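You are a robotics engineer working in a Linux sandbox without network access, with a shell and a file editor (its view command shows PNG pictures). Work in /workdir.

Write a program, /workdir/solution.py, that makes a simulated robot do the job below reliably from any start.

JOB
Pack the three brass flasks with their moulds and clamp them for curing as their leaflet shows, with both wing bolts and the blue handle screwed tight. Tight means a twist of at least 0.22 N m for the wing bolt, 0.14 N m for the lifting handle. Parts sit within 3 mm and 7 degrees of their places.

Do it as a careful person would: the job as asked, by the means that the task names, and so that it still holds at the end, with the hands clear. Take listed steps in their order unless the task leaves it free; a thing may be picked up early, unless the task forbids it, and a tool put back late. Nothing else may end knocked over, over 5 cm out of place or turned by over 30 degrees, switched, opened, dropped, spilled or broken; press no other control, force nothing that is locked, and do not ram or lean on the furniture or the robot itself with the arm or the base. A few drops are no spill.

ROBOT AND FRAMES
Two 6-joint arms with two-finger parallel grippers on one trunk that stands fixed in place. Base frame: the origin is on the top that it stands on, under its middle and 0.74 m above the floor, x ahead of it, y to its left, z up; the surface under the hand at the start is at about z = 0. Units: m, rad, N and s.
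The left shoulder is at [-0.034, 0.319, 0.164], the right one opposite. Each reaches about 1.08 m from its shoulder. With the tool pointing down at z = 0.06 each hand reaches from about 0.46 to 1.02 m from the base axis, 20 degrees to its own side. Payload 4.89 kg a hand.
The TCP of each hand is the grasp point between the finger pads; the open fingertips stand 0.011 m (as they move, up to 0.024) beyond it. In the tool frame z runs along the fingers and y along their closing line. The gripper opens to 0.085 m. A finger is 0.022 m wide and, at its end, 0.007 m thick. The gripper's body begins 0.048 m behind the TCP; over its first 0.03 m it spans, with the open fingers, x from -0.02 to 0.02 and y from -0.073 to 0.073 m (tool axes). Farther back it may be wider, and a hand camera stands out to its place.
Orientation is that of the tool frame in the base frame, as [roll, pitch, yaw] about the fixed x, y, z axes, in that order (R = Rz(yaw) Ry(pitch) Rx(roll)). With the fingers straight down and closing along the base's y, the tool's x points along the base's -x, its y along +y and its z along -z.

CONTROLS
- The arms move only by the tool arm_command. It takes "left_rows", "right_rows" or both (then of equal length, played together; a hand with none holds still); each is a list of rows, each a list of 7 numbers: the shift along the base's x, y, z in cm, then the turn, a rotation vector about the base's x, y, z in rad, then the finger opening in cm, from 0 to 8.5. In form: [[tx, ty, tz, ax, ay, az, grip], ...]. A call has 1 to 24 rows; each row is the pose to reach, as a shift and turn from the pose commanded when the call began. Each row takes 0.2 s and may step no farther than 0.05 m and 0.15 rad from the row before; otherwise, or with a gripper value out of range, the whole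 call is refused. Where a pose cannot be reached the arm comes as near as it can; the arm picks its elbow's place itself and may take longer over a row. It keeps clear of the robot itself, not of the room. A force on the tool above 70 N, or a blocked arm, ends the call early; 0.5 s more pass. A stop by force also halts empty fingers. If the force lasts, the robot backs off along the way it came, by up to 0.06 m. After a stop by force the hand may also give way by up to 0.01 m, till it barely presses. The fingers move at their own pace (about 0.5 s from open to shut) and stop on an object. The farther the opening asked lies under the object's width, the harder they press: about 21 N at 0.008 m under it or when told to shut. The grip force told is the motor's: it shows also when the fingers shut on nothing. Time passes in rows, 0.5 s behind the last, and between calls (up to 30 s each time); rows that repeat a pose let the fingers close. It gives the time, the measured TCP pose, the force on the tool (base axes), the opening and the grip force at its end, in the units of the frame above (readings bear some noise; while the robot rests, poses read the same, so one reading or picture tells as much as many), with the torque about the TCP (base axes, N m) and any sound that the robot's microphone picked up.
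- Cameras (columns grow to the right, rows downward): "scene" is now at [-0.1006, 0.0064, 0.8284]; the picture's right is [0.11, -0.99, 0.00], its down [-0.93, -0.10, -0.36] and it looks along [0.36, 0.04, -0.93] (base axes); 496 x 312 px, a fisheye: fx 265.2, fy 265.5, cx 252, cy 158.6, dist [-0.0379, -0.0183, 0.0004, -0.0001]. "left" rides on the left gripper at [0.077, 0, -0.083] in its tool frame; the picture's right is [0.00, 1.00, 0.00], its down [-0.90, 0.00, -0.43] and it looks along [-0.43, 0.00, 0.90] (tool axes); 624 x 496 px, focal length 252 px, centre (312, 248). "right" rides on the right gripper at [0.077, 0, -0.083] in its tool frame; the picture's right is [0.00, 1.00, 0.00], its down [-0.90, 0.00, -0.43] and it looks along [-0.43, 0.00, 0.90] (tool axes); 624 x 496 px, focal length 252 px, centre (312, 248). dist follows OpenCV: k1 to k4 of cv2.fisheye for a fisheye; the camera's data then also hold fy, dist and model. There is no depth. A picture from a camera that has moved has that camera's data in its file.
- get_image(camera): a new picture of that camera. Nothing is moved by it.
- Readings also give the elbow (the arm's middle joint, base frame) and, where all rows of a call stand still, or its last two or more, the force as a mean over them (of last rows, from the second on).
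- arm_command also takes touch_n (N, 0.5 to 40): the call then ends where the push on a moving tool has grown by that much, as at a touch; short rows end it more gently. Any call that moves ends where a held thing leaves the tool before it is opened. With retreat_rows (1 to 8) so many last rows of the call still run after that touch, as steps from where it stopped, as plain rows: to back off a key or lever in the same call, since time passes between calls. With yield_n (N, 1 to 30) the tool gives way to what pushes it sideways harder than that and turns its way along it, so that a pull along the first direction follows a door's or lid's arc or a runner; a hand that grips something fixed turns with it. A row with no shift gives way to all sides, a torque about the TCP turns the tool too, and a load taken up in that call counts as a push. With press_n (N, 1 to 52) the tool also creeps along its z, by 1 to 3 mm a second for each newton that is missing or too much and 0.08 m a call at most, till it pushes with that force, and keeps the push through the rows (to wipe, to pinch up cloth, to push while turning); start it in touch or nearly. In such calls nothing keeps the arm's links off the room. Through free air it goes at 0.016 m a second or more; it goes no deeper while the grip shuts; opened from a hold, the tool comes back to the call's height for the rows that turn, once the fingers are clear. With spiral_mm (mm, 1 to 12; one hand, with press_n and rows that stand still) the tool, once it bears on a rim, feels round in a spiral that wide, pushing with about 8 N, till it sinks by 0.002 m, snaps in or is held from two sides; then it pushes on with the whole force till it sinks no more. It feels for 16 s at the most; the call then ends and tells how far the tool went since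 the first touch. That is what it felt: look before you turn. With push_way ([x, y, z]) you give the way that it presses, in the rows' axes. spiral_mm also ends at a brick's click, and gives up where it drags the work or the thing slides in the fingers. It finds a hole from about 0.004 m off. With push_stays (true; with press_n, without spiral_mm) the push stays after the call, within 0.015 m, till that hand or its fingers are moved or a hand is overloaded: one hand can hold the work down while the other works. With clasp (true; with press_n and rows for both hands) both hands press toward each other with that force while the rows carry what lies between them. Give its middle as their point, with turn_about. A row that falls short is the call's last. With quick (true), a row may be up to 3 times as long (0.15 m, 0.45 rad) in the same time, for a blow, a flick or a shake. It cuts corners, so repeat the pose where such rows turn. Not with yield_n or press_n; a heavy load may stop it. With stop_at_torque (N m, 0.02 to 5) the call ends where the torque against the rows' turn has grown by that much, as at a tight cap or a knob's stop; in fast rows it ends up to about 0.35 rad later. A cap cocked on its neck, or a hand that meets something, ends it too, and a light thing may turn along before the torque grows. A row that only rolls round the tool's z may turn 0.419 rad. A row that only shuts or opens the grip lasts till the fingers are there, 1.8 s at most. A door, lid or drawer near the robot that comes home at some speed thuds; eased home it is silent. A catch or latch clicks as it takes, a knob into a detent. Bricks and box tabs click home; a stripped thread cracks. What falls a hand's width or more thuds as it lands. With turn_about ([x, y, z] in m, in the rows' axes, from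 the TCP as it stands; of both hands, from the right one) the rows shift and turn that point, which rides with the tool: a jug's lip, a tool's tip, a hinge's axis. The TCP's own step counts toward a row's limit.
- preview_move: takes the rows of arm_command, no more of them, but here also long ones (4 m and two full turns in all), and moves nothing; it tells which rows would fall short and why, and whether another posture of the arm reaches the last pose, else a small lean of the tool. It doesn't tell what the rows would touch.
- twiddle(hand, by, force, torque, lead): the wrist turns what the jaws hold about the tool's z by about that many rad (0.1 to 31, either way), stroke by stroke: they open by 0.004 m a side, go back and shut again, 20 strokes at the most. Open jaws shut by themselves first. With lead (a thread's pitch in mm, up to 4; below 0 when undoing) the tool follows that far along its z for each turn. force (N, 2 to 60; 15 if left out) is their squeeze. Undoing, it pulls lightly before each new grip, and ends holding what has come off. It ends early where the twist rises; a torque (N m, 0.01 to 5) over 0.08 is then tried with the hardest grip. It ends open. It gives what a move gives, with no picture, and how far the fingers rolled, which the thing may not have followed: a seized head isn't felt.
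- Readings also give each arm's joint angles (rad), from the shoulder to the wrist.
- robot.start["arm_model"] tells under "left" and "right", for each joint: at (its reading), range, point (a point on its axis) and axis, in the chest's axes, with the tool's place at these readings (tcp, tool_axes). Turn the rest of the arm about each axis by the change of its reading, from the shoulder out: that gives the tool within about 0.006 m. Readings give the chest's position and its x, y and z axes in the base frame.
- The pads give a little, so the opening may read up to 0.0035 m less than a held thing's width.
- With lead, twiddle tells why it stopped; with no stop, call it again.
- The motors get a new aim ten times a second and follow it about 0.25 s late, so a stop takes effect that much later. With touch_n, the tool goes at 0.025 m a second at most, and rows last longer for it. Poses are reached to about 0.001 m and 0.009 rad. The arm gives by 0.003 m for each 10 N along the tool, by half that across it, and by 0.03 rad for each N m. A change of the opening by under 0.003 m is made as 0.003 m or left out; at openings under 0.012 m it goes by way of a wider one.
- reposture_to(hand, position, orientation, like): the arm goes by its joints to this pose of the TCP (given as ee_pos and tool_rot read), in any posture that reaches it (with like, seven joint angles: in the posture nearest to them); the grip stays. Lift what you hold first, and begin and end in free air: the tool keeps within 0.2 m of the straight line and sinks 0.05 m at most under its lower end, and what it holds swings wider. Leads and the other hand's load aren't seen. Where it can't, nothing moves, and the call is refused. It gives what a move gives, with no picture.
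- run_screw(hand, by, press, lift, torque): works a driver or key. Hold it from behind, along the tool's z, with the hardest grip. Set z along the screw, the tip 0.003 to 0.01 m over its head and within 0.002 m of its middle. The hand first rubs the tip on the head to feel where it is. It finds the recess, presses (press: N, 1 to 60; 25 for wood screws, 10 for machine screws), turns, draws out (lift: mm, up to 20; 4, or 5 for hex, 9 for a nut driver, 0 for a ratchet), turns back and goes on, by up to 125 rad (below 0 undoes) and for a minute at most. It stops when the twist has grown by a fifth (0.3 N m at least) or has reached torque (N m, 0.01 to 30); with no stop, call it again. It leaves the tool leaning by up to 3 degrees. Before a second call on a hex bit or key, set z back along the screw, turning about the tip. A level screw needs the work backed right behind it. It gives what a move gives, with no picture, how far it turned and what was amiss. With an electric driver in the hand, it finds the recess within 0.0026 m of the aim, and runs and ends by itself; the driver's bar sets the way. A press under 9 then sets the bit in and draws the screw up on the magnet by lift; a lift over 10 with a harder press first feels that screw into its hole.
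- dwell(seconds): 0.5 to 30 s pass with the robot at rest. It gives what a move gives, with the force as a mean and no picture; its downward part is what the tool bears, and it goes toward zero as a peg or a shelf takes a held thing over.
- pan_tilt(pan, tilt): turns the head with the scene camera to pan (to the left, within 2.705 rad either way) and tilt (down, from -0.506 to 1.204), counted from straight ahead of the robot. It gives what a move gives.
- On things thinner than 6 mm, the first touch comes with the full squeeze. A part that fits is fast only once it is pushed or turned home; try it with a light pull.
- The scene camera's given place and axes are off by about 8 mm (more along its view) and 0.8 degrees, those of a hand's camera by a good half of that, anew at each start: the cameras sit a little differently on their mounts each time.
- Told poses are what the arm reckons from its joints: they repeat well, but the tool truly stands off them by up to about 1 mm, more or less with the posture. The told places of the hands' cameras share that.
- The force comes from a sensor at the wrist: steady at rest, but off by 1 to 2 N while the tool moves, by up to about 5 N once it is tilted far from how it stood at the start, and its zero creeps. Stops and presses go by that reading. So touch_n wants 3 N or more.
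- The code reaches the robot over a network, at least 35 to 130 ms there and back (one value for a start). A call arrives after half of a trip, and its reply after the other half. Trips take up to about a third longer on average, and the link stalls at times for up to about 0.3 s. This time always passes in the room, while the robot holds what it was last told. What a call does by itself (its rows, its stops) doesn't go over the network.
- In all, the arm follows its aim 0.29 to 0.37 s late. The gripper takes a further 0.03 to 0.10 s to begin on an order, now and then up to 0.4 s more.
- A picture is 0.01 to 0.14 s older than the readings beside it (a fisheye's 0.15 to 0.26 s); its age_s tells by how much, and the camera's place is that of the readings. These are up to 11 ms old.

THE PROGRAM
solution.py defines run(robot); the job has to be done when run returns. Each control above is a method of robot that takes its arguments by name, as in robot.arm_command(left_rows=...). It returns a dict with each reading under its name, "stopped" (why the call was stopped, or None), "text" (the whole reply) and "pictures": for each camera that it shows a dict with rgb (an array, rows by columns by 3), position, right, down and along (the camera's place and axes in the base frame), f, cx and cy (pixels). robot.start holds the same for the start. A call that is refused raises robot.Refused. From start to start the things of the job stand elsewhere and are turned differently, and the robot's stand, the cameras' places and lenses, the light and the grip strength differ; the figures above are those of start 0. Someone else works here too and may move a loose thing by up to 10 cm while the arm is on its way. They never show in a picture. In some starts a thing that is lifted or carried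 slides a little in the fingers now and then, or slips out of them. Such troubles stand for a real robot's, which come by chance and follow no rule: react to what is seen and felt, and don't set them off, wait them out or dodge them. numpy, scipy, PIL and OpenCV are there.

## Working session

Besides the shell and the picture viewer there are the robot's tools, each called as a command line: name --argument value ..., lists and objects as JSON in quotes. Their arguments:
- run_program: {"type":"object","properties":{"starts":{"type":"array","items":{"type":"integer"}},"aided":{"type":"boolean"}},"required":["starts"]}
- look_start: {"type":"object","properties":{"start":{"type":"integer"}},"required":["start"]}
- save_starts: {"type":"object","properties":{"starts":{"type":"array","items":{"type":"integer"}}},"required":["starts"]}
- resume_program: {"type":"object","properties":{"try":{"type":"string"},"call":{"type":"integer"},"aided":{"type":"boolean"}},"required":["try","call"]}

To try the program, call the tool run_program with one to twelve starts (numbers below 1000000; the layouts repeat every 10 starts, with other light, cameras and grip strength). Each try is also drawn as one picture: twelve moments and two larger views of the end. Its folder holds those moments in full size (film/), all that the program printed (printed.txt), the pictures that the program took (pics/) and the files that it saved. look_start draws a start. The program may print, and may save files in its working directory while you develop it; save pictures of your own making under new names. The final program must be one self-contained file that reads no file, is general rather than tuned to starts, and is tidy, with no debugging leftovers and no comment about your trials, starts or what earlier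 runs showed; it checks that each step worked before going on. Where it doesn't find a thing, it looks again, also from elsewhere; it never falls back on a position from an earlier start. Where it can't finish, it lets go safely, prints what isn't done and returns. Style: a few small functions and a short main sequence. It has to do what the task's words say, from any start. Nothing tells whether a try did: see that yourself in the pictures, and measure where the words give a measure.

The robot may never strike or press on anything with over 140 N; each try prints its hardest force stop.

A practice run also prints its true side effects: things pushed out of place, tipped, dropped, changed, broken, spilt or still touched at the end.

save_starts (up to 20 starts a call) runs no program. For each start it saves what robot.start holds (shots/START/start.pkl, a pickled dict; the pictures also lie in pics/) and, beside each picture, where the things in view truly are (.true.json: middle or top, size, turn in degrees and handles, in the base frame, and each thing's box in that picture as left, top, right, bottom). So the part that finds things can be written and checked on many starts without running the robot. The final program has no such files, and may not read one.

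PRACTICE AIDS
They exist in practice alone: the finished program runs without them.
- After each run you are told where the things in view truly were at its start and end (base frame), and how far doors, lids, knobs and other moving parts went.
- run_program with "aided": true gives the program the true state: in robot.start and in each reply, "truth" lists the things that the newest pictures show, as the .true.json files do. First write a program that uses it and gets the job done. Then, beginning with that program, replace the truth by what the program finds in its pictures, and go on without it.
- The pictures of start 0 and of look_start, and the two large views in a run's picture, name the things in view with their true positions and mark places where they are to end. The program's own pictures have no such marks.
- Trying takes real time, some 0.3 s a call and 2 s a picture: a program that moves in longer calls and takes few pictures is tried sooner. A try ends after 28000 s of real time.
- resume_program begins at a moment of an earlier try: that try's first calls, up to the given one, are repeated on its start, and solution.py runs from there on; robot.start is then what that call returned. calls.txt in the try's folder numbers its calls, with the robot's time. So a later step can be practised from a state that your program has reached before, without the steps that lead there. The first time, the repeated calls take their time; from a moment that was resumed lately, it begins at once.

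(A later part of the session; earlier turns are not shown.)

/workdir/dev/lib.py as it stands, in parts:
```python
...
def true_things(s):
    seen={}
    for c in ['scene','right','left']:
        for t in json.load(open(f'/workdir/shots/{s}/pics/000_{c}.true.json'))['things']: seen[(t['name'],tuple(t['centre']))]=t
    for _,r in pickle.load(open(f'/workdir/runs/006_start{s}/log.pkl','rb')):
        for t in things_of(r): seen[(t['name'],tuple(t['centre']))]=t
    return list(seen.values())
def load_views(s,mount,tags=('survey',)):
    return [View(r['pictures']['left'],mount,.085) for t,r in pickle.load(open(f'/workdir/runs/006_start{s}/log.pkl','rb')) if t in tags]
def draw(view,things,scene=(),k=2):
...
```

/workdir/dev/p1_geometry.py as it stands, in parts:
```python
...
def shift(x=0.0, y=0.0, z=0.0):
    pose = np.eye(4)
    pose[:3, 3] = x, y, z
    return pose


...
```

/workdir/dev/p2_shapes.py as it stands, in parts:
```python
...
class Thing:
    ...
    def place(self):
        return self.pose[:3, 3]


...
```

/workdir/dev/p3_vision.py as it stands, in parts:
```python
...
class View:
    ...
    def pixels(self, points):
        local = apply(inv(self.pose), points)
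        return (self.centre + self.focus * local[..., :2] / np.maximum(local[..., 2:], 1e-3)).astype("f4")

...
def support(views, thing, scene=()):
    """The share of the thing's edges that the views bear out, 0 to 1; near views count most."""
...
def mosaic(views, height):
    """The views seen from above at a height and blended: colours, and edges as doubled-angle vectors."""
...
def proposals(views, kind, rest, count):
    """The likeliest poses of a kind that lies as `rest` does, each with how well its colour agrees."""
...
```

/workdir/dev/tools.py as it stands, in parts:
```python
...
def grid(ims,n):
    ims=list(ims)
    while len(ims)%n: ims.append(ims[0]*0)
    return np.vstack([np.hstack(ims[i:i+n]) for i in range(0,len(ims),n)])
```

```bash
cd /workdir; cat dev/lib.py; cat dev/t6.py; cat dev/x5.py; cat dev/e9.py
```

```text
import sys,pickle,json,time,os
sys.path.insert(0,'/workdir')
from dev.tools import gain,grid
for _f in os.environ.get('PARTS','p1_geometry p2_shapes p3_vision').split(): exec(compile(open(f'/workdir/dev/{_f}.py').read(),_f,'exec'))
np.set_printoptions(precision=4,suppress=True,linewidth=200)
def things_of(r): return r['truth']['things'] if isinstance(r['truth'],dict) else r['truth']
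def true_things(s):
    seen={}
    for c in ['scene','right','left']:
        for t in json.load(open(f'/workdir/shots/{s}/pics/000_{c}.true.json'))['things']: seen[(t['name'],tuple(t['centre']))]=t
    for _,r in pickle.load(open(f'/workdir/runs/006_start{s}/log.pkl','rb')):
        for t in things_of(r): seen[(t['name'],tuple(t['centre']))]=t
    return list(seen.values())
def load_views(s,mount,tags=('survey',)):
    return [View(r['pictures']['left'],mount,.085) for t,r in pickle.load(open(f'/workdir/runs/006_start{s}/log.pkl','rb')) if t in tags]
def draw(view,things,scene=(),k=2):
    im=np.clip(np.exp(np.dstack([view.colours[...,0]-view.colours[...,1]/2.4+view.colours[...,2]/3.6,view.colours[...,0]-view.colours[...,2]/1.8,view.colours[...,0]+view.colours[...,1]/2.4+view.colours[...,2]/3.6]))*135-12,0,255).astype('u1')
    im=cv2.resize(im,None,fx=k,fy=k,interpolation=cv2.INTER_CUBIC)
    for t in things:
        ix=visible_edges(view,t,scene)
        if len(ix):
            for u in view.pixels(apply(t.pose,t.kind.points[ix])): 
                x,y=int(round((u[0]+.5)*k-.5)),int(round((u[1]+.5)*k-.5)); im[y:y+2,x:x+2]=(255,0,255)
    return im
from lib import *
KIT=[BASE,PLATE,HANDLE,*MOULDS,*[LOWER,UPPER,LID]*3,SPRING,SPRING]
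KEY={'base':'base','lower half':'lower','upper half':'upper','lid':'lid','pressure plate':'plate','spring':'spring','handle':'handle','rack':'rack'}
M=pickle.load(open('../tmp/mounts.pkl','rb')); W={}
for s in range(10):
    T=true_things(s); V=load_views(s,M[s],('survey','calib')); t0=time.time()
    F=identify(V,KIT); out=[]
    for th in F:
        d=min([norm(np.array(t['centre'][:2])-th.place[:2]) for t in T if KEY.get(th.kind.name,'mould') in t['name']]+[.999])
        if d>.002 or th.score<.55: out.append('%s %.2f d%.0f'%(th.kind.name,th.score,d*1000))
    h=[t for t in F if t.kind is HANDLE][0]; rack,sc=rack_round(V,h); base=[t for t in F if t.kind is BASE][0]
    bolts=[Thing(BOLT,rack.pose@shift(x*MM)@IN_RACK[BOLT]) for x in RACK_HOLES]; fit(V,bolts,LEANING,[rack,h,*bolts])
    lum=mosaic(V,0)[0][...,0].copy(); pts=np.vstack([apply(t.pose,t.kind.points) for t in F])
    wall=boundary(lum,(.38,base.place[1]),[-np.pi/2],base.place[1]-pts[:,1].min()); board=boundary(lum,(base.place[0],base.place[1]+.08),np.arange(-6,6.1,.75)*DEG,.15)
    print(s,len(F),out,'rack %.2f (%.3f,%.3f,%.0f)'%(sc,*rack.place[:2],heading(rack.pose)/DEG),['%.2f %.0f'%(support(V,b),heading(inv(rack.pose)@b.pose)/DEG) for b in bolts],'wall %.3f board %.3f %.1f'%(wall[1,3],board[0,3],heading(board)/DEG),'%.0f s'%(time.time()-t0))
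    W[s]=([(t.kind.name,t.pose) for t in F+[rack]+bolts],wall,board)
pickle.dump(W,open('../tmp/worlds.pkl','wb'))
import pickle
from scipy.spatial.transform import Rotation as Ro
np.set_printoptions(precision=4,suppress=True,linewidth=200)
class A:
    def __init__(s,robot,side,g=0.085): s.r,s.side=robot,side; s.last=robot.start; s.g=g; s.cmd=s.meas()
    def meas(s):
        T=shift(*s.last[s.side+'_ee_pos']); T[:3,:3]=Ro.from_euler('xyz',s.last[s.side+'_tool_rot']).as_matrix(); return T
    def follow(s,poses,**kw):
        while poses:
            ch,poses=poses[:24],poses[24:]
            rows=[[*map(float,offset(s.cmd,p)*[100,100,100,1,1,1]),s.g*100] for p in ch]
            s.last=s.r.arm_command(**{s.side+'_rows':rows},**kw); s.cmd=ch[-1]
            e=offset(s.cmd,s.meas())
            if norm(e[:3])>0.003 or s.last['stopped']:
                if not kw: print('SHORT',e,s.last['stopped'],s.last['text'][-300:])
                s.cmd=s.meas(); return
    def line(s,P,step=0.04,**kw):
        d=offset(s.cmd,P); n=int(max(norm(d[:3])/step,norm(d[3:])/0.13))+1
        s.follow([moved(s.cmd,d*k/n) for k in range(1,n+1)],**kw)
    def grip(s,g): s.g=g; s.follow([s.cmd])
    def joints(s,*qs):
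        out=[]; q0=inverse(s.side,s.cmd)
        for q in qs:
            for n in range(1,200):
                P=[forward(s.side,a)[0] for a in np.linspace(q0,q,n+1)]
                if all(norm(offset(a,b)[:3])<0.045 and norm(offset(a,b)[3:])<0.13 for a,b in zip(P,P[1:])): break
            out+=P[1:]; q0=q
        s.follow(out)
    def tell(s,tag):
        l=s.last; print('%-8s'%tag,np.array(l[s.side+'_ee_pos']),'F',np.round(l[s.side+'_force'],1),'w %.4f g %.1f'%(l[s.side+'_grip_width'],l[s.side+'_grasp_force']),l['stopped'],l.get('sound'))
def P2(x,y,a,z=0): return shift(x,y,z)@turn('z',a*DEG)
BASE=P2(.2888,-.1431,-95)
log=[]
def pic(L,tag):
    r=L.r.get_image(camera='left'); log.append((tag,dict(r,last=dict(L.last),cmd=L.cmd))); return r
def tr(r,name,near):
    T=r['truth']['things'] if isinstance(r['truth'],dict) else r['truth']
    for t in T:
        if name in t['name'] and norm(np.array(t['centre'][:2])-near[:2,3])<0.02: print('    truth',t['name'],t['centre'],t['yaw'],t['tilt'],t['foot_top_z'])
def pp(L,name,src,width,tipz,dst,tilt=0,safe=0.1,flip=180):
    G=turn('z',flip*DEG)@shift(z=tipz+fingertip(width)*np.cos(tilt*DEG)+0.011*np.sin(tilt*DEG))@pointing_down(0,tilt*DEG)
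    P=src@G; L.g=min(width+0.009,0.085)
    hi=lambda P,z: shift(z=z+G[2,3]-P[2,3])@P
    L.line(hi(L.cmd,safe)); L.line(hi(P,safe)); L.line(shift(z=0.06)@P); pic(L,'above '+name)
    L.line(shift(z=0.025)@P); L.line(P,touch_n=8); L.tell('down'); L.grip(width-0.008); L.tell('grip')
    L.line(hi(P,safe)); L.tell('lifted'); Q=dst@G
    L.line(hi(Q,safe)); L.line(shift(z=0.035)@Q); r=pic(L,'hover '+name); L.tell('hover')
    L.line(shift(z=0.018)@Q); L.line(shift(z=-0.006)@Q,touch_n=8); L.tell('touch'); print('    dz',(L.meas()[2,3]-Q[2,3])*1000); r=pic(L,'seat '+name)
    L.grip(width+0.009); L.line(shift(z=0.05)@L.cmd); r=pic(L,'after '+name); tr(r,name,dst); tr(r,'base',dst)
def show(r):
    T=r['truth']['things'] if isinstance(r['truth'],dict) else r['truth']
    print('    truth',[(t['name'][-5:],t['centre'],t['yaw'],t['tilt']) for t in sorted(T,key=lambda t:t['centre'][2]) if norm(np.array(t['centre'][:2])-BASE[:2,3])<0.08 and any(k in t['name'] for k in('plate','handle','bolt'))])
def tq(L,tag): l=L.last; print('%-6s t %.1f yaw %.1f z %.4f F %s Tz %.3f w %.4f g %.1f %s %s'%(tag,l['clock'],heading(L.meas())/DEG,l['left_ee_pos'][2],np.round(l['left_force'],1),l['left_ft_torque'][2],l['left_grip_width'],l['left_grasp_force'],(l['stopped'] or '')[:55],l.get('sound','')))
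def roll(L,by,step=0.41,lead=0,**kw):
    n=int(abs(by)/step)+1; P=L.cmd; rows=[[0,0,-lead*100*by*k/n/2/np.pi,0,0,-by*k/n,L.g*100] for k in range(1,n+1)]
    L.last=L.r.arm_command(left_rows=rows,**kw); L.cmd=shift(z=-lead*by/2/np.pi)@P@turn('z',by)
    if L.last['stopped'] or 'press_n' in kw: L.cmd=shift(*P[:2,3],L.meas()[2,3])@pointing_down(heading(L.meas()))
def bolt(L,B,tilt,end):
    G=turn('z',np.pi)@shift(z=.147+fingertip(.043)*np.cos(tilt*DEG))@pointing_down(0,tilt*DEG)
    L.g=.053; L.line(shift(z=.1)@L.cmd); L.line(shift(-.04,.08,.1)@B@G); L.line(shift(z=.04)@B@G); pic(L,'above bolt'); L.line(B@G,touch_n=8); L.grip(.035); tq(L,'grip')
    L.line(shift(z=.04)@B@G); L.line(shift(-.05,.09,.06)@B@G); pic(L,'bolt held');  L.line(shift(-.06,.14,.21)@B@G)
    Q=BASE@shift(end*.06,0,.181-.005)@G
    L.line(shift(z=.035)@Q); L.line(shift(z=.01)@Q); show(pic(L,'hover bolt')); L.line(shift(z=-.14)@Q,touch_n=6); tq(L,'touch'); print('dz',L.meas()[2,3]-Q[2,3]); show(pic(L,'seat bolt'))
    L.grip(.056); L.line(shift(z=.02)@L.cmd); pic(L,'released')
def screw(L,end):
    L.g=.056; P=BASE@shift(end*.06,0,.2225)@turn('z',np.pi)@pointing_down(0); L.line(shift(z=.03)@P); L.line(P,touch_n=6); roll(L,-1e-3)
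    for k in range(14):
        L.grip(.036); roll(L,np.pi*0.75,lead=.00125,stop_at_torque=0.09); tq(L,'turn')
        if L.last['stopped']: break
        L.grip(.056); pass
        L.grip(.036); roll(L,np.pi*0.25,lead=.00125,stop_at_torque=0.09)
        if L.last['stopped']: tq(L,'turn2'); break
        L.grip(.056); roll(L,-np.pi)
    show(pic(L,'snug'))
def run(robot):
    L=A(robot,'left',0.024)
    try:
        L.grip(.043)
        bolt(L,P2(.4752,-.3195,-101),0,-1)
        bolt(L,P2(.4553,-.4222,-101),20,1)
        for end in (1,-1):
            print('== bolt',end); L.g=.056; L.line(shift(z=.04)@L.cmd); P=BASE@shift(end*.06,0,.2225)@turn('z',np.pi)@pointing_down(0); L.line(shift(z=.04)@P); L.line(P,touch_n=6)
            for k in range(14):
                L.grip(.036); roll(L,np.pi,lead=.00125,stop_at_torque=0.09); tq(L,'turn')
                if L.last['stopped']: break
                L.grip(.056); roll(L,-np.pi)
            show(pic(L,'snug'))
            for k in range(14):
                roll(L,0.07,lead=.00125); tq(L,'step')
                if abs(L.last['left_ft_torque'][2])>0.36: break
            L.grip(.056); show(pic(L,'tight'))
        print('== handle'); L.line(shift(z=.04)@L.cmd); P=BASE@shift(0,0,.2185)@turn('z',np.pi)@pointing_down(0); L.g=.043; L.line(shift(z=.04)@P); L.line(P,touch_n=6)
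        for k in range(10):
            L.grip(.026); roll(L,np.pi,lead=.00125,stop_at_torque=0.09); tq(L,'turn')
            if L.last['stopped']: break
            L.grip(.043); roll(L,-np.pi)
        for k in range(10):
            roll(L,0.07,lead=.00125); tq(L,'step')
            if abs(L.last['left_ft_torque'][2])>0.26: break
        L.grip(.043); L.line(shift(z=.06)@L.cmd); show(pic(L,'done'))
    finally: pickle.dump(log,open('log.pkl','wb'))
```

```bash
cd /workdir; cat dev/e4.py; cat dev/t4.py; cat dev/t7.py; cat dev/tools.py; ls tmp | head -80
```

```text
import pickle
from scipy.spatial.transform import Rotation as Ro
np.set_printoptions(precision=4,suppress=True,linewidth=200)
class A:
    def __init__(s,robot,side): s.r,s.side=robot,side; s.last=robot.start; s.g=0.085; s.cmd=s.meas()
    def meas(s):
        T=shift(*s.last[s.side+'_ee_pos']); T[:3,:3]=Ro.from_euler('xyz',s.last[s.side+'_tool_rot']).as_matrix(); return T
    def follow(s,poses,**kw):
        while poses:
            ch,poses=poses[:24],poses[24:]
            rows=[[*map(float,offset(s.cmd,p)*[100,100,100,1,1,1]),s.g*100] for p in ch]
            s.last=s.r.arm_command(**{s.side+'_rows':rows},**kw); s.cmd=ch[-1]
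            e=offset(s.cmd,s.meas())
            if norm(e[:3])>0.003 or s.last['stopped']: print('SHORT',e,s.last['stopped'],s.last['text'][-300:]); s.cmd=s.meas(); return
    def joints(s,*qs):
        out=[]; q0=inverse(s.side,s.cmd)
        for q in qs:
            for n in range(1,200):
                P=[forward(s.side,a)[0] for a in np.linspace(q0,q,n+1)]
                if all(norm(offset(a,b)[:3])<0.045 and norm(offset(a,b)[3:])<0.13 for a,b in zip(P,P[1:])): break
            out+=P[1:]; q0=q
        s.follow(out)
def survey_poses():
    return [shift(x,y,z)@pointing_down(a*DEG,t*DEG) for x,y,z,a,t in [(.3,.12,.3,90,0),(.3,-.08,.3,90,0),(.3,-.27,.3,90,0),(.3,-.41,.28,90,20),(.3,-.26,.28,170,0),(.3,.0,.28,180,0)]]
def run(robot):
    log=[('start',robot.start)]
    R=A(robot,'right'); L=A(robot,'left')
    L.joints(inverse('left',survey_poses()[0]))
    R.joints(np.array([0,0,.5,.5,np.pi/2,0]),np.array([1.35,0,.4,.4,np.pi/2,1.35]))
    def pic(tag):
        r=robot.get_image(camera='left'); log.append((tag,dict(r,last=dict(L.last),cmd=L.cmd)))
        return r
    for P in survey_poses():
        L.joints(inverse('left',P)); pic('survey')
    th=[t for _,r in log for t in (r['truth']['things'] if isinstance(r['truth'],dict) else r['truth']) if t['name']=='flask clamp base'][0]
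    c=np.array([*th['centre'][:2],0.01])
    for yaw,t in [(180,0),(180,25),(90,25),(90,-20),(20,15),(-60,0)]:
        R0=pointing_down(yaw*DEG,t*DEG); P=shift(*(c-R0[:3,:3]@(np.array([.077,0,-.083])+0.25*unit(np.array([-.3,0,.95])))))@R0
        q=inverse('left',P)
        if q is None: print('unreach',yaw,t); continue
        L.joints(q); pic('calib')
    if SWEEP and abs(c[0]-0.289)<0.001:
        P=shift(.29,-.15,.2)@pointing_down(90*DEG); L.joints(inverse('left',P))
        for k in range(24):
            L.follow([shift(k*0.00025,0,0)@P]); r=pic('sweep'); print('sweep',k,(r['pictures']['left']['position']-apply(L.cmd,np.array([.077,0,-.083])))*1000,offset(L.cmd,L.meas())*1000,L.last['left_joint angles'])
    L.joints(inverse('left',survey_poses()[1]))
    pickle.dump(log,open('log.pkl','wb'))
SWEEP=True
from lib import *
mount=np.array([-1.7,.3,5.6,4,1.8,-1.3,1])*1e-3
ld=lambda n: pickle.load(open(f'../runs/{n}/log.pkl','rb'))
A=ld('008_start0'); B=ld('011_start0'); C=ld('007_start0'); D=ld('004_start0')
def vw(L,i): r=L[i][1]; return View(r['pictures']['left'],mount,r['last']['left_grip_width'] if 'last' in r else .085)
def octo(a,b,c,d): return np.array([(a,-d),(a,d),(c,b),(-c,b),(-a,d),(-a,-d),(-c,-b),(c,-b)])
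def wing(a,z0,w,z1,c,top): return np.array([(-a,z0),(a,z0),(w,z1),(w,top-c),(w-c,top),(c-w,top),(-w,top-c),(-w,z1)])
M={'rack':(lambda a,b,r,h,hr,x:[prism(rounded(a,b,r),0,h)]+[prism(circle(hr,k,12),h) for k in(0,-x,x)],[72,22,4,34,4.3,52.5]),
 'handle':(lambda r,z0,top,sr,cr,c1:[prism(circle(r),z0,top),prism(circle(sr,0,12),c1,z0),prism(circle(cr),7,c1),prism(circle(3.8,0,12),0,7)],[16.7,39,58,5,8,10]),
 'bolt':(lambda a,z1,w,c,top,t,hr,hz,wr,w0,w1,sr:[prism(wing(a,w1,w,z1,c,top),-t,t,axes=(2,0,1)),prism(circle(hr,0,12),w1,hz),prism(circle(wr),w0,w1),prism(circle(sr,0,12),0,w0)],[6,142,22,1.5,152,2.75,5.5,144,11,127,129.5,3.75]),
 'lower':(lambda a,b,c,d,z0,z1,ca,cb,cr,pr,pz:[prism(octo(a,b,c,d),z0,z1),prism(rounded(ca,cb,cr),z1)]+[prism(circle(pr,x,8),z1,pz) for x in PINS],[46,24,27.8,8.1,3,19,30.8,20.7,13.1,2.5,29.5]),
 'upper':(lambda a,b,c,d,z1,ca,cb,cr,pr:[prism(octo(a,b,c,d),0,z1),prism(rounded(ca,cb,cr),z1)]+[prism(circle(pr,x,8),z1) for x in PINS],[46,24,27.8,8.1,18,29.9,19.8,12.4,2.7]),
 'lid':(lambda a,b,c,d,z0,z1,ca,cb,cr:[prism(octo(a,b,c,d),z0,z1),prism(rounded(ca,cb,cr),z1)],[46,24,27.8,8.1,3,12,25.3,15.2,8.6]),
 'mould':(lambda a,b,r,z:[prism(rounded(a,b,r),0,z)],[29.3,19.3,12.5,19]),
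 'plate':(lambda a,b,r,z0,z1,h,cr,cz,hr:[prism(rounded(a,b,r),z0,z1),prism(circle(h,0,12),z1)]+[prism(circle(cr,x,12),z1,cz) for x in POSTS]+[prism(circle(hr,x,12),cz) for x in POSTS],[74.6,18.8,11.2,3,14,4.5,6.3,20,4.6]),
 'base':(lambda a,b,r,z,pa,pb,pr,R,pz,cr:[prism(rounded(a,b,r),0,z),prism(rounded(pa,pb,pr),z)]+[prism(circle(R,x),z,pz) for x in POSTS]+[prism(circle(cr,x),pz) for x in POSTS],[73.7,35.9,11.6,14,25.3,15.2,8.6,9,62,6.7]),
 'spring':(lambda r,z,i:[prism(circle(r),0,z),prism(circle(i),z)],[10.1,26,6.9])}
def refine(name,items,scene,it=(4,4,3,3,2,2,2,2)):
    f,p=M[name]; p0=np.array(p,float); p=p0.copy()
    for reach in it:
        K=Kind(name,STEEL,f(*p)); dP=[]
        for e in np.eye(len(p)):
            q=Kind(name,STEEL,f(*(p+1e-4*e))).points
            dP.append((q-K.points)/1e-4 if len(q)==len(K.points) else (K.points-Kind(name,STEEL,f(*(p-1e-4*e))).points)/1e-4)
        dP=np.stack(dP,-1); n=len(p)+6*len(items); H=np.zeros((n,n)); g=np.zeros(n); H[:len(p),:len(p)]=np.eye(len(p))/1.5**2; g[:len(p)]=(p0-p)/1.5**2
        for k,(th,views,trust) in enumerate(items):
            th.kind=K; o=len(p)+6*k; H[o:o+6,o:o+6]+=np.diag(trust**-2.)
            for v in views:
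                ix=visible_edges(v,th,scene)
                if len(ix)<8: continue
                off,st,J=matches(v,th,ix,reach); w=st**2/(st**2+.05**2)/(1+(off/(.3*reach))**2); F=np.zeros((len(ix),n)); F[:,:len(p)]=np.einsum('ni,nik->nk',J[:,:3],dP[ix]); F[:,o:o+6]=J[:,:6]
                H+=F.T@(F*w[:,None]); g+=F.T@(w*off)
        d=np.linalg.solve(H,g); p+=d[:len(p)]; m=K.points.mean(0)
        for k,(th,_,_) in enumerate(items): th.pose=th.pose@shift(*m)@twist(d[len(p)+6*k:][:6])@shift(*-m)
    print(name,dict(zip(f.__code__.co_varnames,p.round(1).tolist())),[round(support(v,t,scene),2) for t,v,_ in items])
R=shift(.4665,-.3708)@turn('z',-101*DEG)
rack=Thing(RACK,R); h=Thing(HANDLE,R@shift(z=.027)); b=[Thing(BOLT,R@shift(x*MM,0,.005)) for x in RACK_HOLES]
V=[vw(A,13),vw(A,14)]+load_views(0,mount)[2:5]+[vw(D,41),vw(D,42)]; W=[vw(A,15),vw(B,0),vw(B,5)]; sc=[rack,h,*b]
refine('rack',[(rack,V+W+[vw(B,1),vw(B,6)],UPRIGHT)],sc); print(rack.place)
refine('handle',[(h,V,UPRIGHT)],sc)
fit(V+W[:2],b,LEANING,sc); LEANING[2]=1e-5
for t in b: t.pose[2,3]=.005
refine('bolt',[(b[0],V+W[:2],LEANING),(b[1],V+W,LEANING)],sc)
for t in b: print(apply(inv(rack.pose),apply(t.pose,np.array([[0,0,.029],[0,0,.15]])))*1000)
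V=[vw(D,i) for i in range(len(D)) if 'left' in D[i][1]['pictures']][:41]
K={'base':BASE,'lower':LOWER,'upper':UPPER,'lid':LID,'mould':MOULDS[0],'plate':PLATE,'spring':SPRING}
T=[(k,Thing(K[k],shift(*t['centre'][:2])@turn('z',t['yaw']*DEG))) for t in true_things(0) for k in K if k in t['name']]; sc=[t for _,t in T]
fit(V[::2],sc,UPRIGHT,sc,(4,3,2,2),mount); print(mount*1000)
for k in K: refine(k,[(t,[v for v in V if norm(v.pose[:3,3]-t.place)<.26],UPRIGHT) for n,t in T if n==k],sc,(3,2,2,2))
from lib import *
mount=pickle.load(open('../tmp/mounts.pkl','rb'))[0]
ld=lambda n: pickle.load(open(f'../runs/{n}/log.pkl','rb'))
C=ld('007_start0')+ld('008_start0')[1:5]; B=shift(.2888,-.1431)@turn('z',-95*DEG); sc=[Thing(BASE,B)]; ims=[]
seq=[(K,z+.043*k) for k in range(3) for K,z in((LOWER,.011),(MOULDS[k],.018),(UPPER,.030),(LID,.045))]+[(PLATE,.140)]
for n,(K,z) in enumerate(seq):
    vs=[View(r['pictures']['left'],mount,r['last']['left_grip_width']) for _,r in C[4*n:4*n+4]]
    N=B@shift(z=z); h=Thing(K,shift(z=.035-(z-[.011,.017,.029,.043][n%4]-.041*(n//4) if n<12 else 0))@N); h0=h.pose; fit([vs[1]],[h],IN_JAWS)
    t=Thing(K,N); fit([vs[3]],[t],LOOSE,sc)
    print('%-14s held'%K.name,((inv(h0)@h.pose)[:3,3]*1000).round(1),(offset(h0,h.pose)[3:]/DEG).round(1),'%.2f'%support([vs[1]],h),' after',((inv(N)@t.pose)[:3,3]*1000).round(1),(offset(N,t.pose)[3:]/DEG).round(1),'%.2f'%support([vs[3]],t,sc))
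    if n<4: ims+=[draw(vs[1],[h])[200:760,344:904],draw(vs[3],[t],sc)[200:760,344:904]]
    sc.append(t)
cv2.imwrite('../tmp/a.png',cv2.resize(grid(ims[::2]+ims[1::2],4),None,fx=.8,fy=.8,interpolation=cv2.INTER_AREA))
import numpy as np,cv2,pickle,glob,json
np.set_printoptions(precision=4,suppress=True,linewidth=200)
def proj(p,P):
    d=P-p['position']; x,y,z=d@p['right'],d@p['down'],d@p['along']
    if p.get('model')=='fisheye':
        r=np.hypot(x,y); th=np.arctan2(r,z); k=p['dist']
        td=th*(1+k[0]*th**2+k[1]*th**4+k[2]*th**6+k[3]*th**8)
        return p['cx']+p['f']*td*x/r,p['cy']+p['fy']*td*y/r,z
    return p['cx']+p['f']*x/z,p['cy']+p['f']*y/z,z
def top(p,z=0,xr=(0.8,0.0),yr=(0.3,-0.8),res=0.002):
    xs=np.arange(xr[0],xr[1],-res); ys=np.arange(yr[0],yr[1],-res)
    P=np.stack(np.broadcast_arrays(xs[:,None],ys[None,:],z),-1)
    u,v,w=proj(p,P); u[w<0.01]=-5
    return cv2.remap(p['rgb'][...,::-1].copy(),u.astype('f4'),v.astype('f4'),cv2.INTER_LINEAR)
def gain(i,t=130):
    m=np.median(i[i.sum(-1)>0]); return np.clip(i*(t/m),0,255).astype(np.uint8)
def grid(ims,n):
    ims=list(ims)
    while len(ims)%n: ims.append(ims[0]*0)
    return np.vstack([np.hstack(ims[i:i+n]) for i in range(0,len(ims),n)])
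a.png
b.png
ba.pkl
m_left_a.png
m_left_b.png
m_right_a.png
m_right_b.png
m_scene_a.png
m_scene_b.png
mounts.pkl
rackviews.pkl
```

View /workdir/start0/pics/000_scene.png

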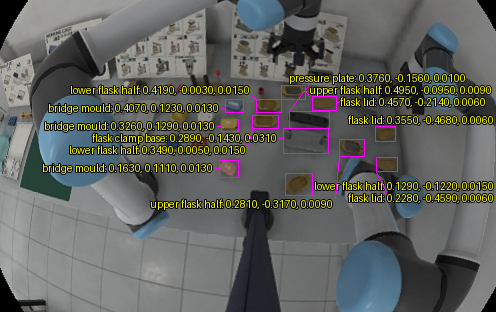

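```bash
cd /workdir/dev; cat > t8.py <<'E'
from lib import *
M=pickle.load(open('../tmp/mounts.pkl','rb')); ims=[]
for s in range(10):
    T=true_things(s); V=load_views(s,M[s],('survey','calib'))
    h=[t for t in T if 'handle' in t['name']]
    P=proposals(V,HANDLE,IN_RACK[HANDLE],5); out=[]
    for th,tint in P:
        fit(V,[th],UPRIGHT,(),reaches=(5,5,4,3,2)); out.append('(%.3f %.3f) s%.2f t%.2f'%(*th.place[:2],support(V,th),tint))
    c=np.array(h[0]['centre']) if h else P[0][0].place
    col=mosaic(V,.085)[0]; i,j=((c[:2]-TABLE[0,0])/CELL).round().astype(int)
    print(s,c,np.median(col[i-4:i+5,j-4:j+5].reshape(-1,3),0),out)
    th=Thing(HANDLE,shift(*c[:2],.027)); fit(V,[th],UPRIGHT)
    for v in V[3:5]:
        u=v.pixels(c); im=draw(v,[th],k=3); x,y=int(u[0]*3),int(u[1]*3); im=np.pad(im,((400,400),(400,400),(0,0))); ims.append(im[y+280:y+520,x+280:x+520])
cv2.imwrite('../tmp/a.png',grid(ims,6))
E
python3 t8.py
```

```text
0 [0.2545 0.2906 0.027 ] [-0.3788 -0.8365  0.022 ] ['(0.254 0.291) s0.22 t0.75', '(0.464 -0.370) s0.39 t0.89', '(0.487 -0.379) s0.23 t0.84', '(0.541 -0.202) s0.26 t0.49', '(0.582 -0.080) s0.39 t0.20']
1 [0.2538 0.2921 0.027 ] [-0.3672 -0.8723  0.0226] ['(0.254 0.292) s0.22 t0.82', '(0.469 -0.359) s0.27 t0.81', '(0.532 -0.232) s0.29 t0.60', '(0.494 -0.370) s0.22 t0.84', '(0.574 0.300) s0.13 t0.12']
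2 [0.2543 0.2915 0.027 ] [-0.3545 -0.855   0.0231] ['(0.254 0.291) s0.34 t0.79', '(0.455 -0.398) s0.39 t0.84', '(0.468 -0.417) s0.40 t0.86', '(0.535 -0.252) s0.39 t0.58', '(0.569 0.297) s0.20 t0.14']
3 [ 0.467  -0.3694  0.027 ] [-0.4745 -0.8839  0.0204] ['(0.467 -0.369) s0.40 t0.87', '(0.254 0.291) s0.35 t0.81', '(0.489 -0.381) s0.34 t0.79', '(0.532 -0.194) s0.38 t0.51', '(0.576 -0.074) s0.54 t0.19']
4 [0.2543 0.2899 0.027 ] [-0.3155 -0.8591  0.0046] ['(0.254 0.290) s0.26 t0.85', '(0.457 -0.425) s0.33 t0.54', '(0.533 -0.197) s0.35 t0.47', '(0.576 -0.074) s0.42 t0.15', '(0.433 -0.405) s0.30 t0.23']
5 [0.2565 0.2893 0.027 ] [ 0.2549 -0.028   0.001 ] ['(0.256 0.289) s0.28 t0.85', '(0.526 -0.253) s0.35 t0.61', '(0.459 -0.374) s0.34 t0.73', '(0.457 -0.353) s0.33 t0.66', '(0.444 -0.354) s0.35 t0.51']
6 [ 0.4483 -0.557   0.027 ] [-0.4256 -0.9249  0.0156] ['(0.448 -0.557) s0.58 t0.86', '(0.468 -0.575) s0.23 t0.87', '(0.255 0.145) s0.26 t0.51', '(0.241 0.093) s0.21 t0.51', '(0.537 -0.395) s0.25 t0.54']
7 [0.2565 0.292  0.027 ] [-0.327 -0.937  0.01 ] ['(0.256 0.292) s0.22 t0.90', '(0.424 -0.396) s0.26 t0.72', '(0.534 -0.264) s0.26 t0.56', '(0.435 -0.415) s0.28 t0.67', '(0.578 -0.151) s0.40 t0.16']
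8 [0.2547 0.2922 0.027 ] [-0.3532 -0.9032  0.0073] ['(0.255 0.292) s0.27 t0.88', '(0.482 -0.362) s0.32 t0.81', '(0.535 -0.194) s0.33 t0.69', '(0.509 -0.378) s0.24 t0.81', '(0.571 0.294) s0.21 t0.13']
9 [0.2539 0.2917 0.027 ] [-0.3635 -0.8997  0.0139] ['(0.254 0.292) s0.27 t0.86', '(0.406 -0.431) s0.39 t0.76', '(0.403 -0.414) s0.33 t0.73', '(0.545 -0.191) s0.34 t0.52', '(0.585 -0.071) s0.41 t0.15']Traceback (most recent call last):
  File "/workdir/dev/t8.py", line 15, in <module>
    cv2.imwrite('../tmp/a.png',grid(ims,6))
                               ~~~~^^^^^^^
  File "/workdir/dev/tools.py", line 20, in grid
    return np.vstack([np.hstack(ims[i:i+n]) for i in range(0,len(ims),n)])
                      ~~~~~~~~~^^^^^^^^^^^^
    return _nx.concatenate(arrs, 1, dtype=dtype, casting=casting)
           ~~~~~~~~~~~~~~~^^^^^^^^^^^^^^^^^^^^^^^^^^^^^^^^^^^^^^^
ValueError: all the input array dimensions except for the concatenation axis must match exactly, but along dimension 0, the array at index 0 has size 0 and the array at index 1 has size 240
```

```bash
cd /workdir/dev; sed -i "s/h=\[t for t in T if 'handle' in t\['name'\]\]/h=[t for t in T if 'handle' in t['name']]; print([(t['name'],t['centre']) for t in h]); h=[t for t in h if t['centre'][1]<0]/" t8.py; python3 t8.py | grep -v '^[0-9]'; python3 -c "
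from lib import *
for t in true_things(0): print(t['name'],t['centre'],t.get('size'))"
```

```text
[]
[]
[]
[]
[]
[]
[]
[]
[]
[]
flask clamp base [0.289, -0.143, 0.031] [0.148, 0.072, 0.062]
lower flask half [0.129, -0.122, 0.015] [0.092, 0.048, 0.029]
bridge mould [0.326, 0.129, 0.013] [0.058, 0.038, 0.026]
upper flask half [0.178, -0.299, 0.009] [0.092, 0.048, 0.018]
flask lid [0.228, -0.459, 0.006] [0.092, 0.048, 0.012]
lower flask half [0.349, 0.005, 0.015] [0.092, 0.048, 0.029]
bridge mould [0.407, 0.123, 0.013] [0.058, 0.038, 0.027]
upper flask half [0.281, -0.317, 0.009] [0.092, 0.048, 0.018]
flask lid [0.355, -0.468, 0.006] [0.092, 0.048, 0.012]
lower flask half [0.419, -0.003, 0.015] [0.092, 0.048, 0.029]
bridge mould [0.163, 0.111, 0.013] [0.058, 0.038, 0.026]
upper flask half [0.495, -0.095, 0.009] [0.092, 0.048, 0.018]
flask lid [0.457, -0.214, 0.006] [0.092, 0.048, 0.012]
pressure plate [0.376, -0.156, 0.01] [0.15, 0.038, 0.02]
clamp spring [0.478, 0.027, 0.013] [0.021, 0.021, 0.026]
clamp spring [0.479, 0.126, 0.013] [0.021, 0.021, 0.026]Traceback (most recent call last):
  File "/workdir/dev/t8.py", line 15, in <module>
    cv2.imwrite('../tmp/a.png',grid(ims,6))
                               ~~~~^^^^^^^
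  File "/workdir/dev/tools.py", line 20, in grid
    return np.vstack([np.hstack(ims[i:i+n]) for i in range(0,len(ims),n)])
                      ~~~~~~~~~^^^^^^^^^^^^
    return _nx.concatenate(arrs, 1, dtype=dtype, casting=casting)
           ~~~~~~~~~~~~~~~^^^^^^^^^^^^^^^^^^^^^^^^^^^^^^^^^^^^^^^
ValueError: all the input array dimensions except for the concatenation axis must match exactly, but along dimension 0, the array at index 0 has size 0 and the array at index 1 has size 240
```

View /workdir/tmp/a.png

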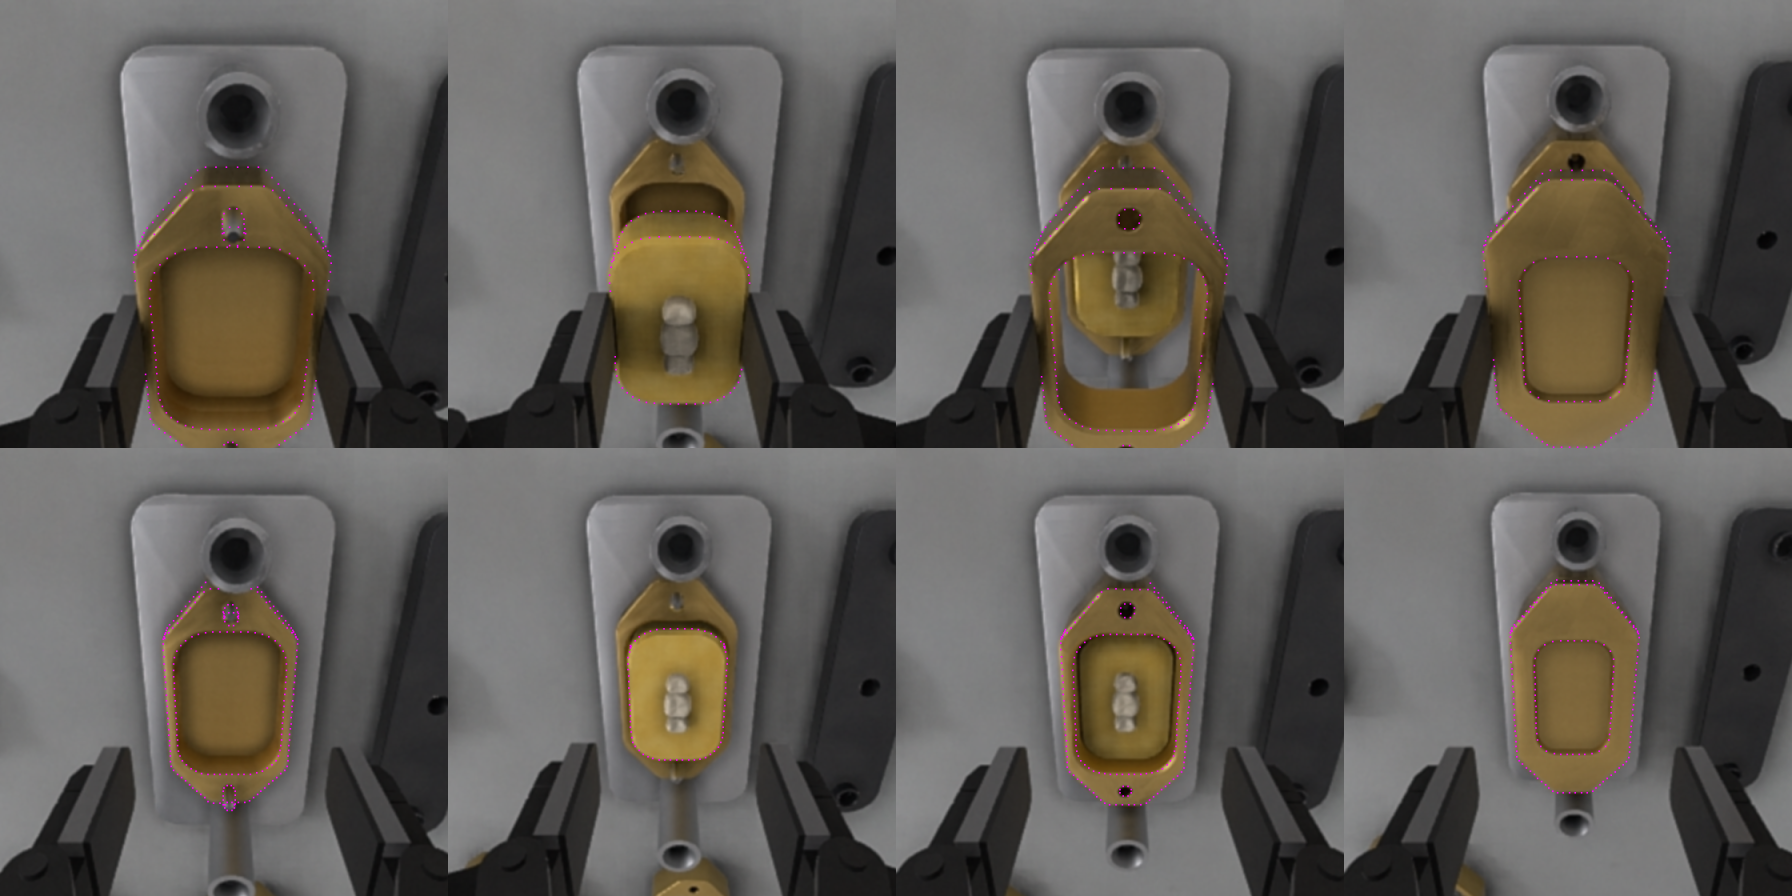

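```bash
cd /workdir/dev; cat > t8.py <<'E'
from lib import *
M=pickle.load(open('../tmp/mounts.pkl','rb')); ims=[]
for s in (0,1,4,7):
    V=load_views(s,M[s],('survey','calib'))
    P=[p for p in proposals(V,HANDLE,IN_RACK[HANDLE],5) if p[0].place[1]<-.3]
    th=P[0][0]; fit(V,[th],UPRIGHT,(),reaches=(5,5,4,3,2)); c=th.place+[0,0,.04]
    for v in V[2:5]+V[6:9]:
        u=v.pixels(c); im=draw(v,[th],k=3); x,y=int(np.clip(u[0]*3,0,1872)),int(np.clip(u[1]*3,0,1488)); im=np.pad(im,((400,400),(400,400),(0,0))); ims.append(im[y+250:y+550,x+250:x+550])
cv2.imwrite('../tmp/a.png',grid(ims,6))
V=load_views(0,M[0],('survey',))
cv2.imwrite('../tmp/b.png',grid([draw(v,[],k=1) for v in V],3))
E
python3 t8.py
```

```text
(no output)
```

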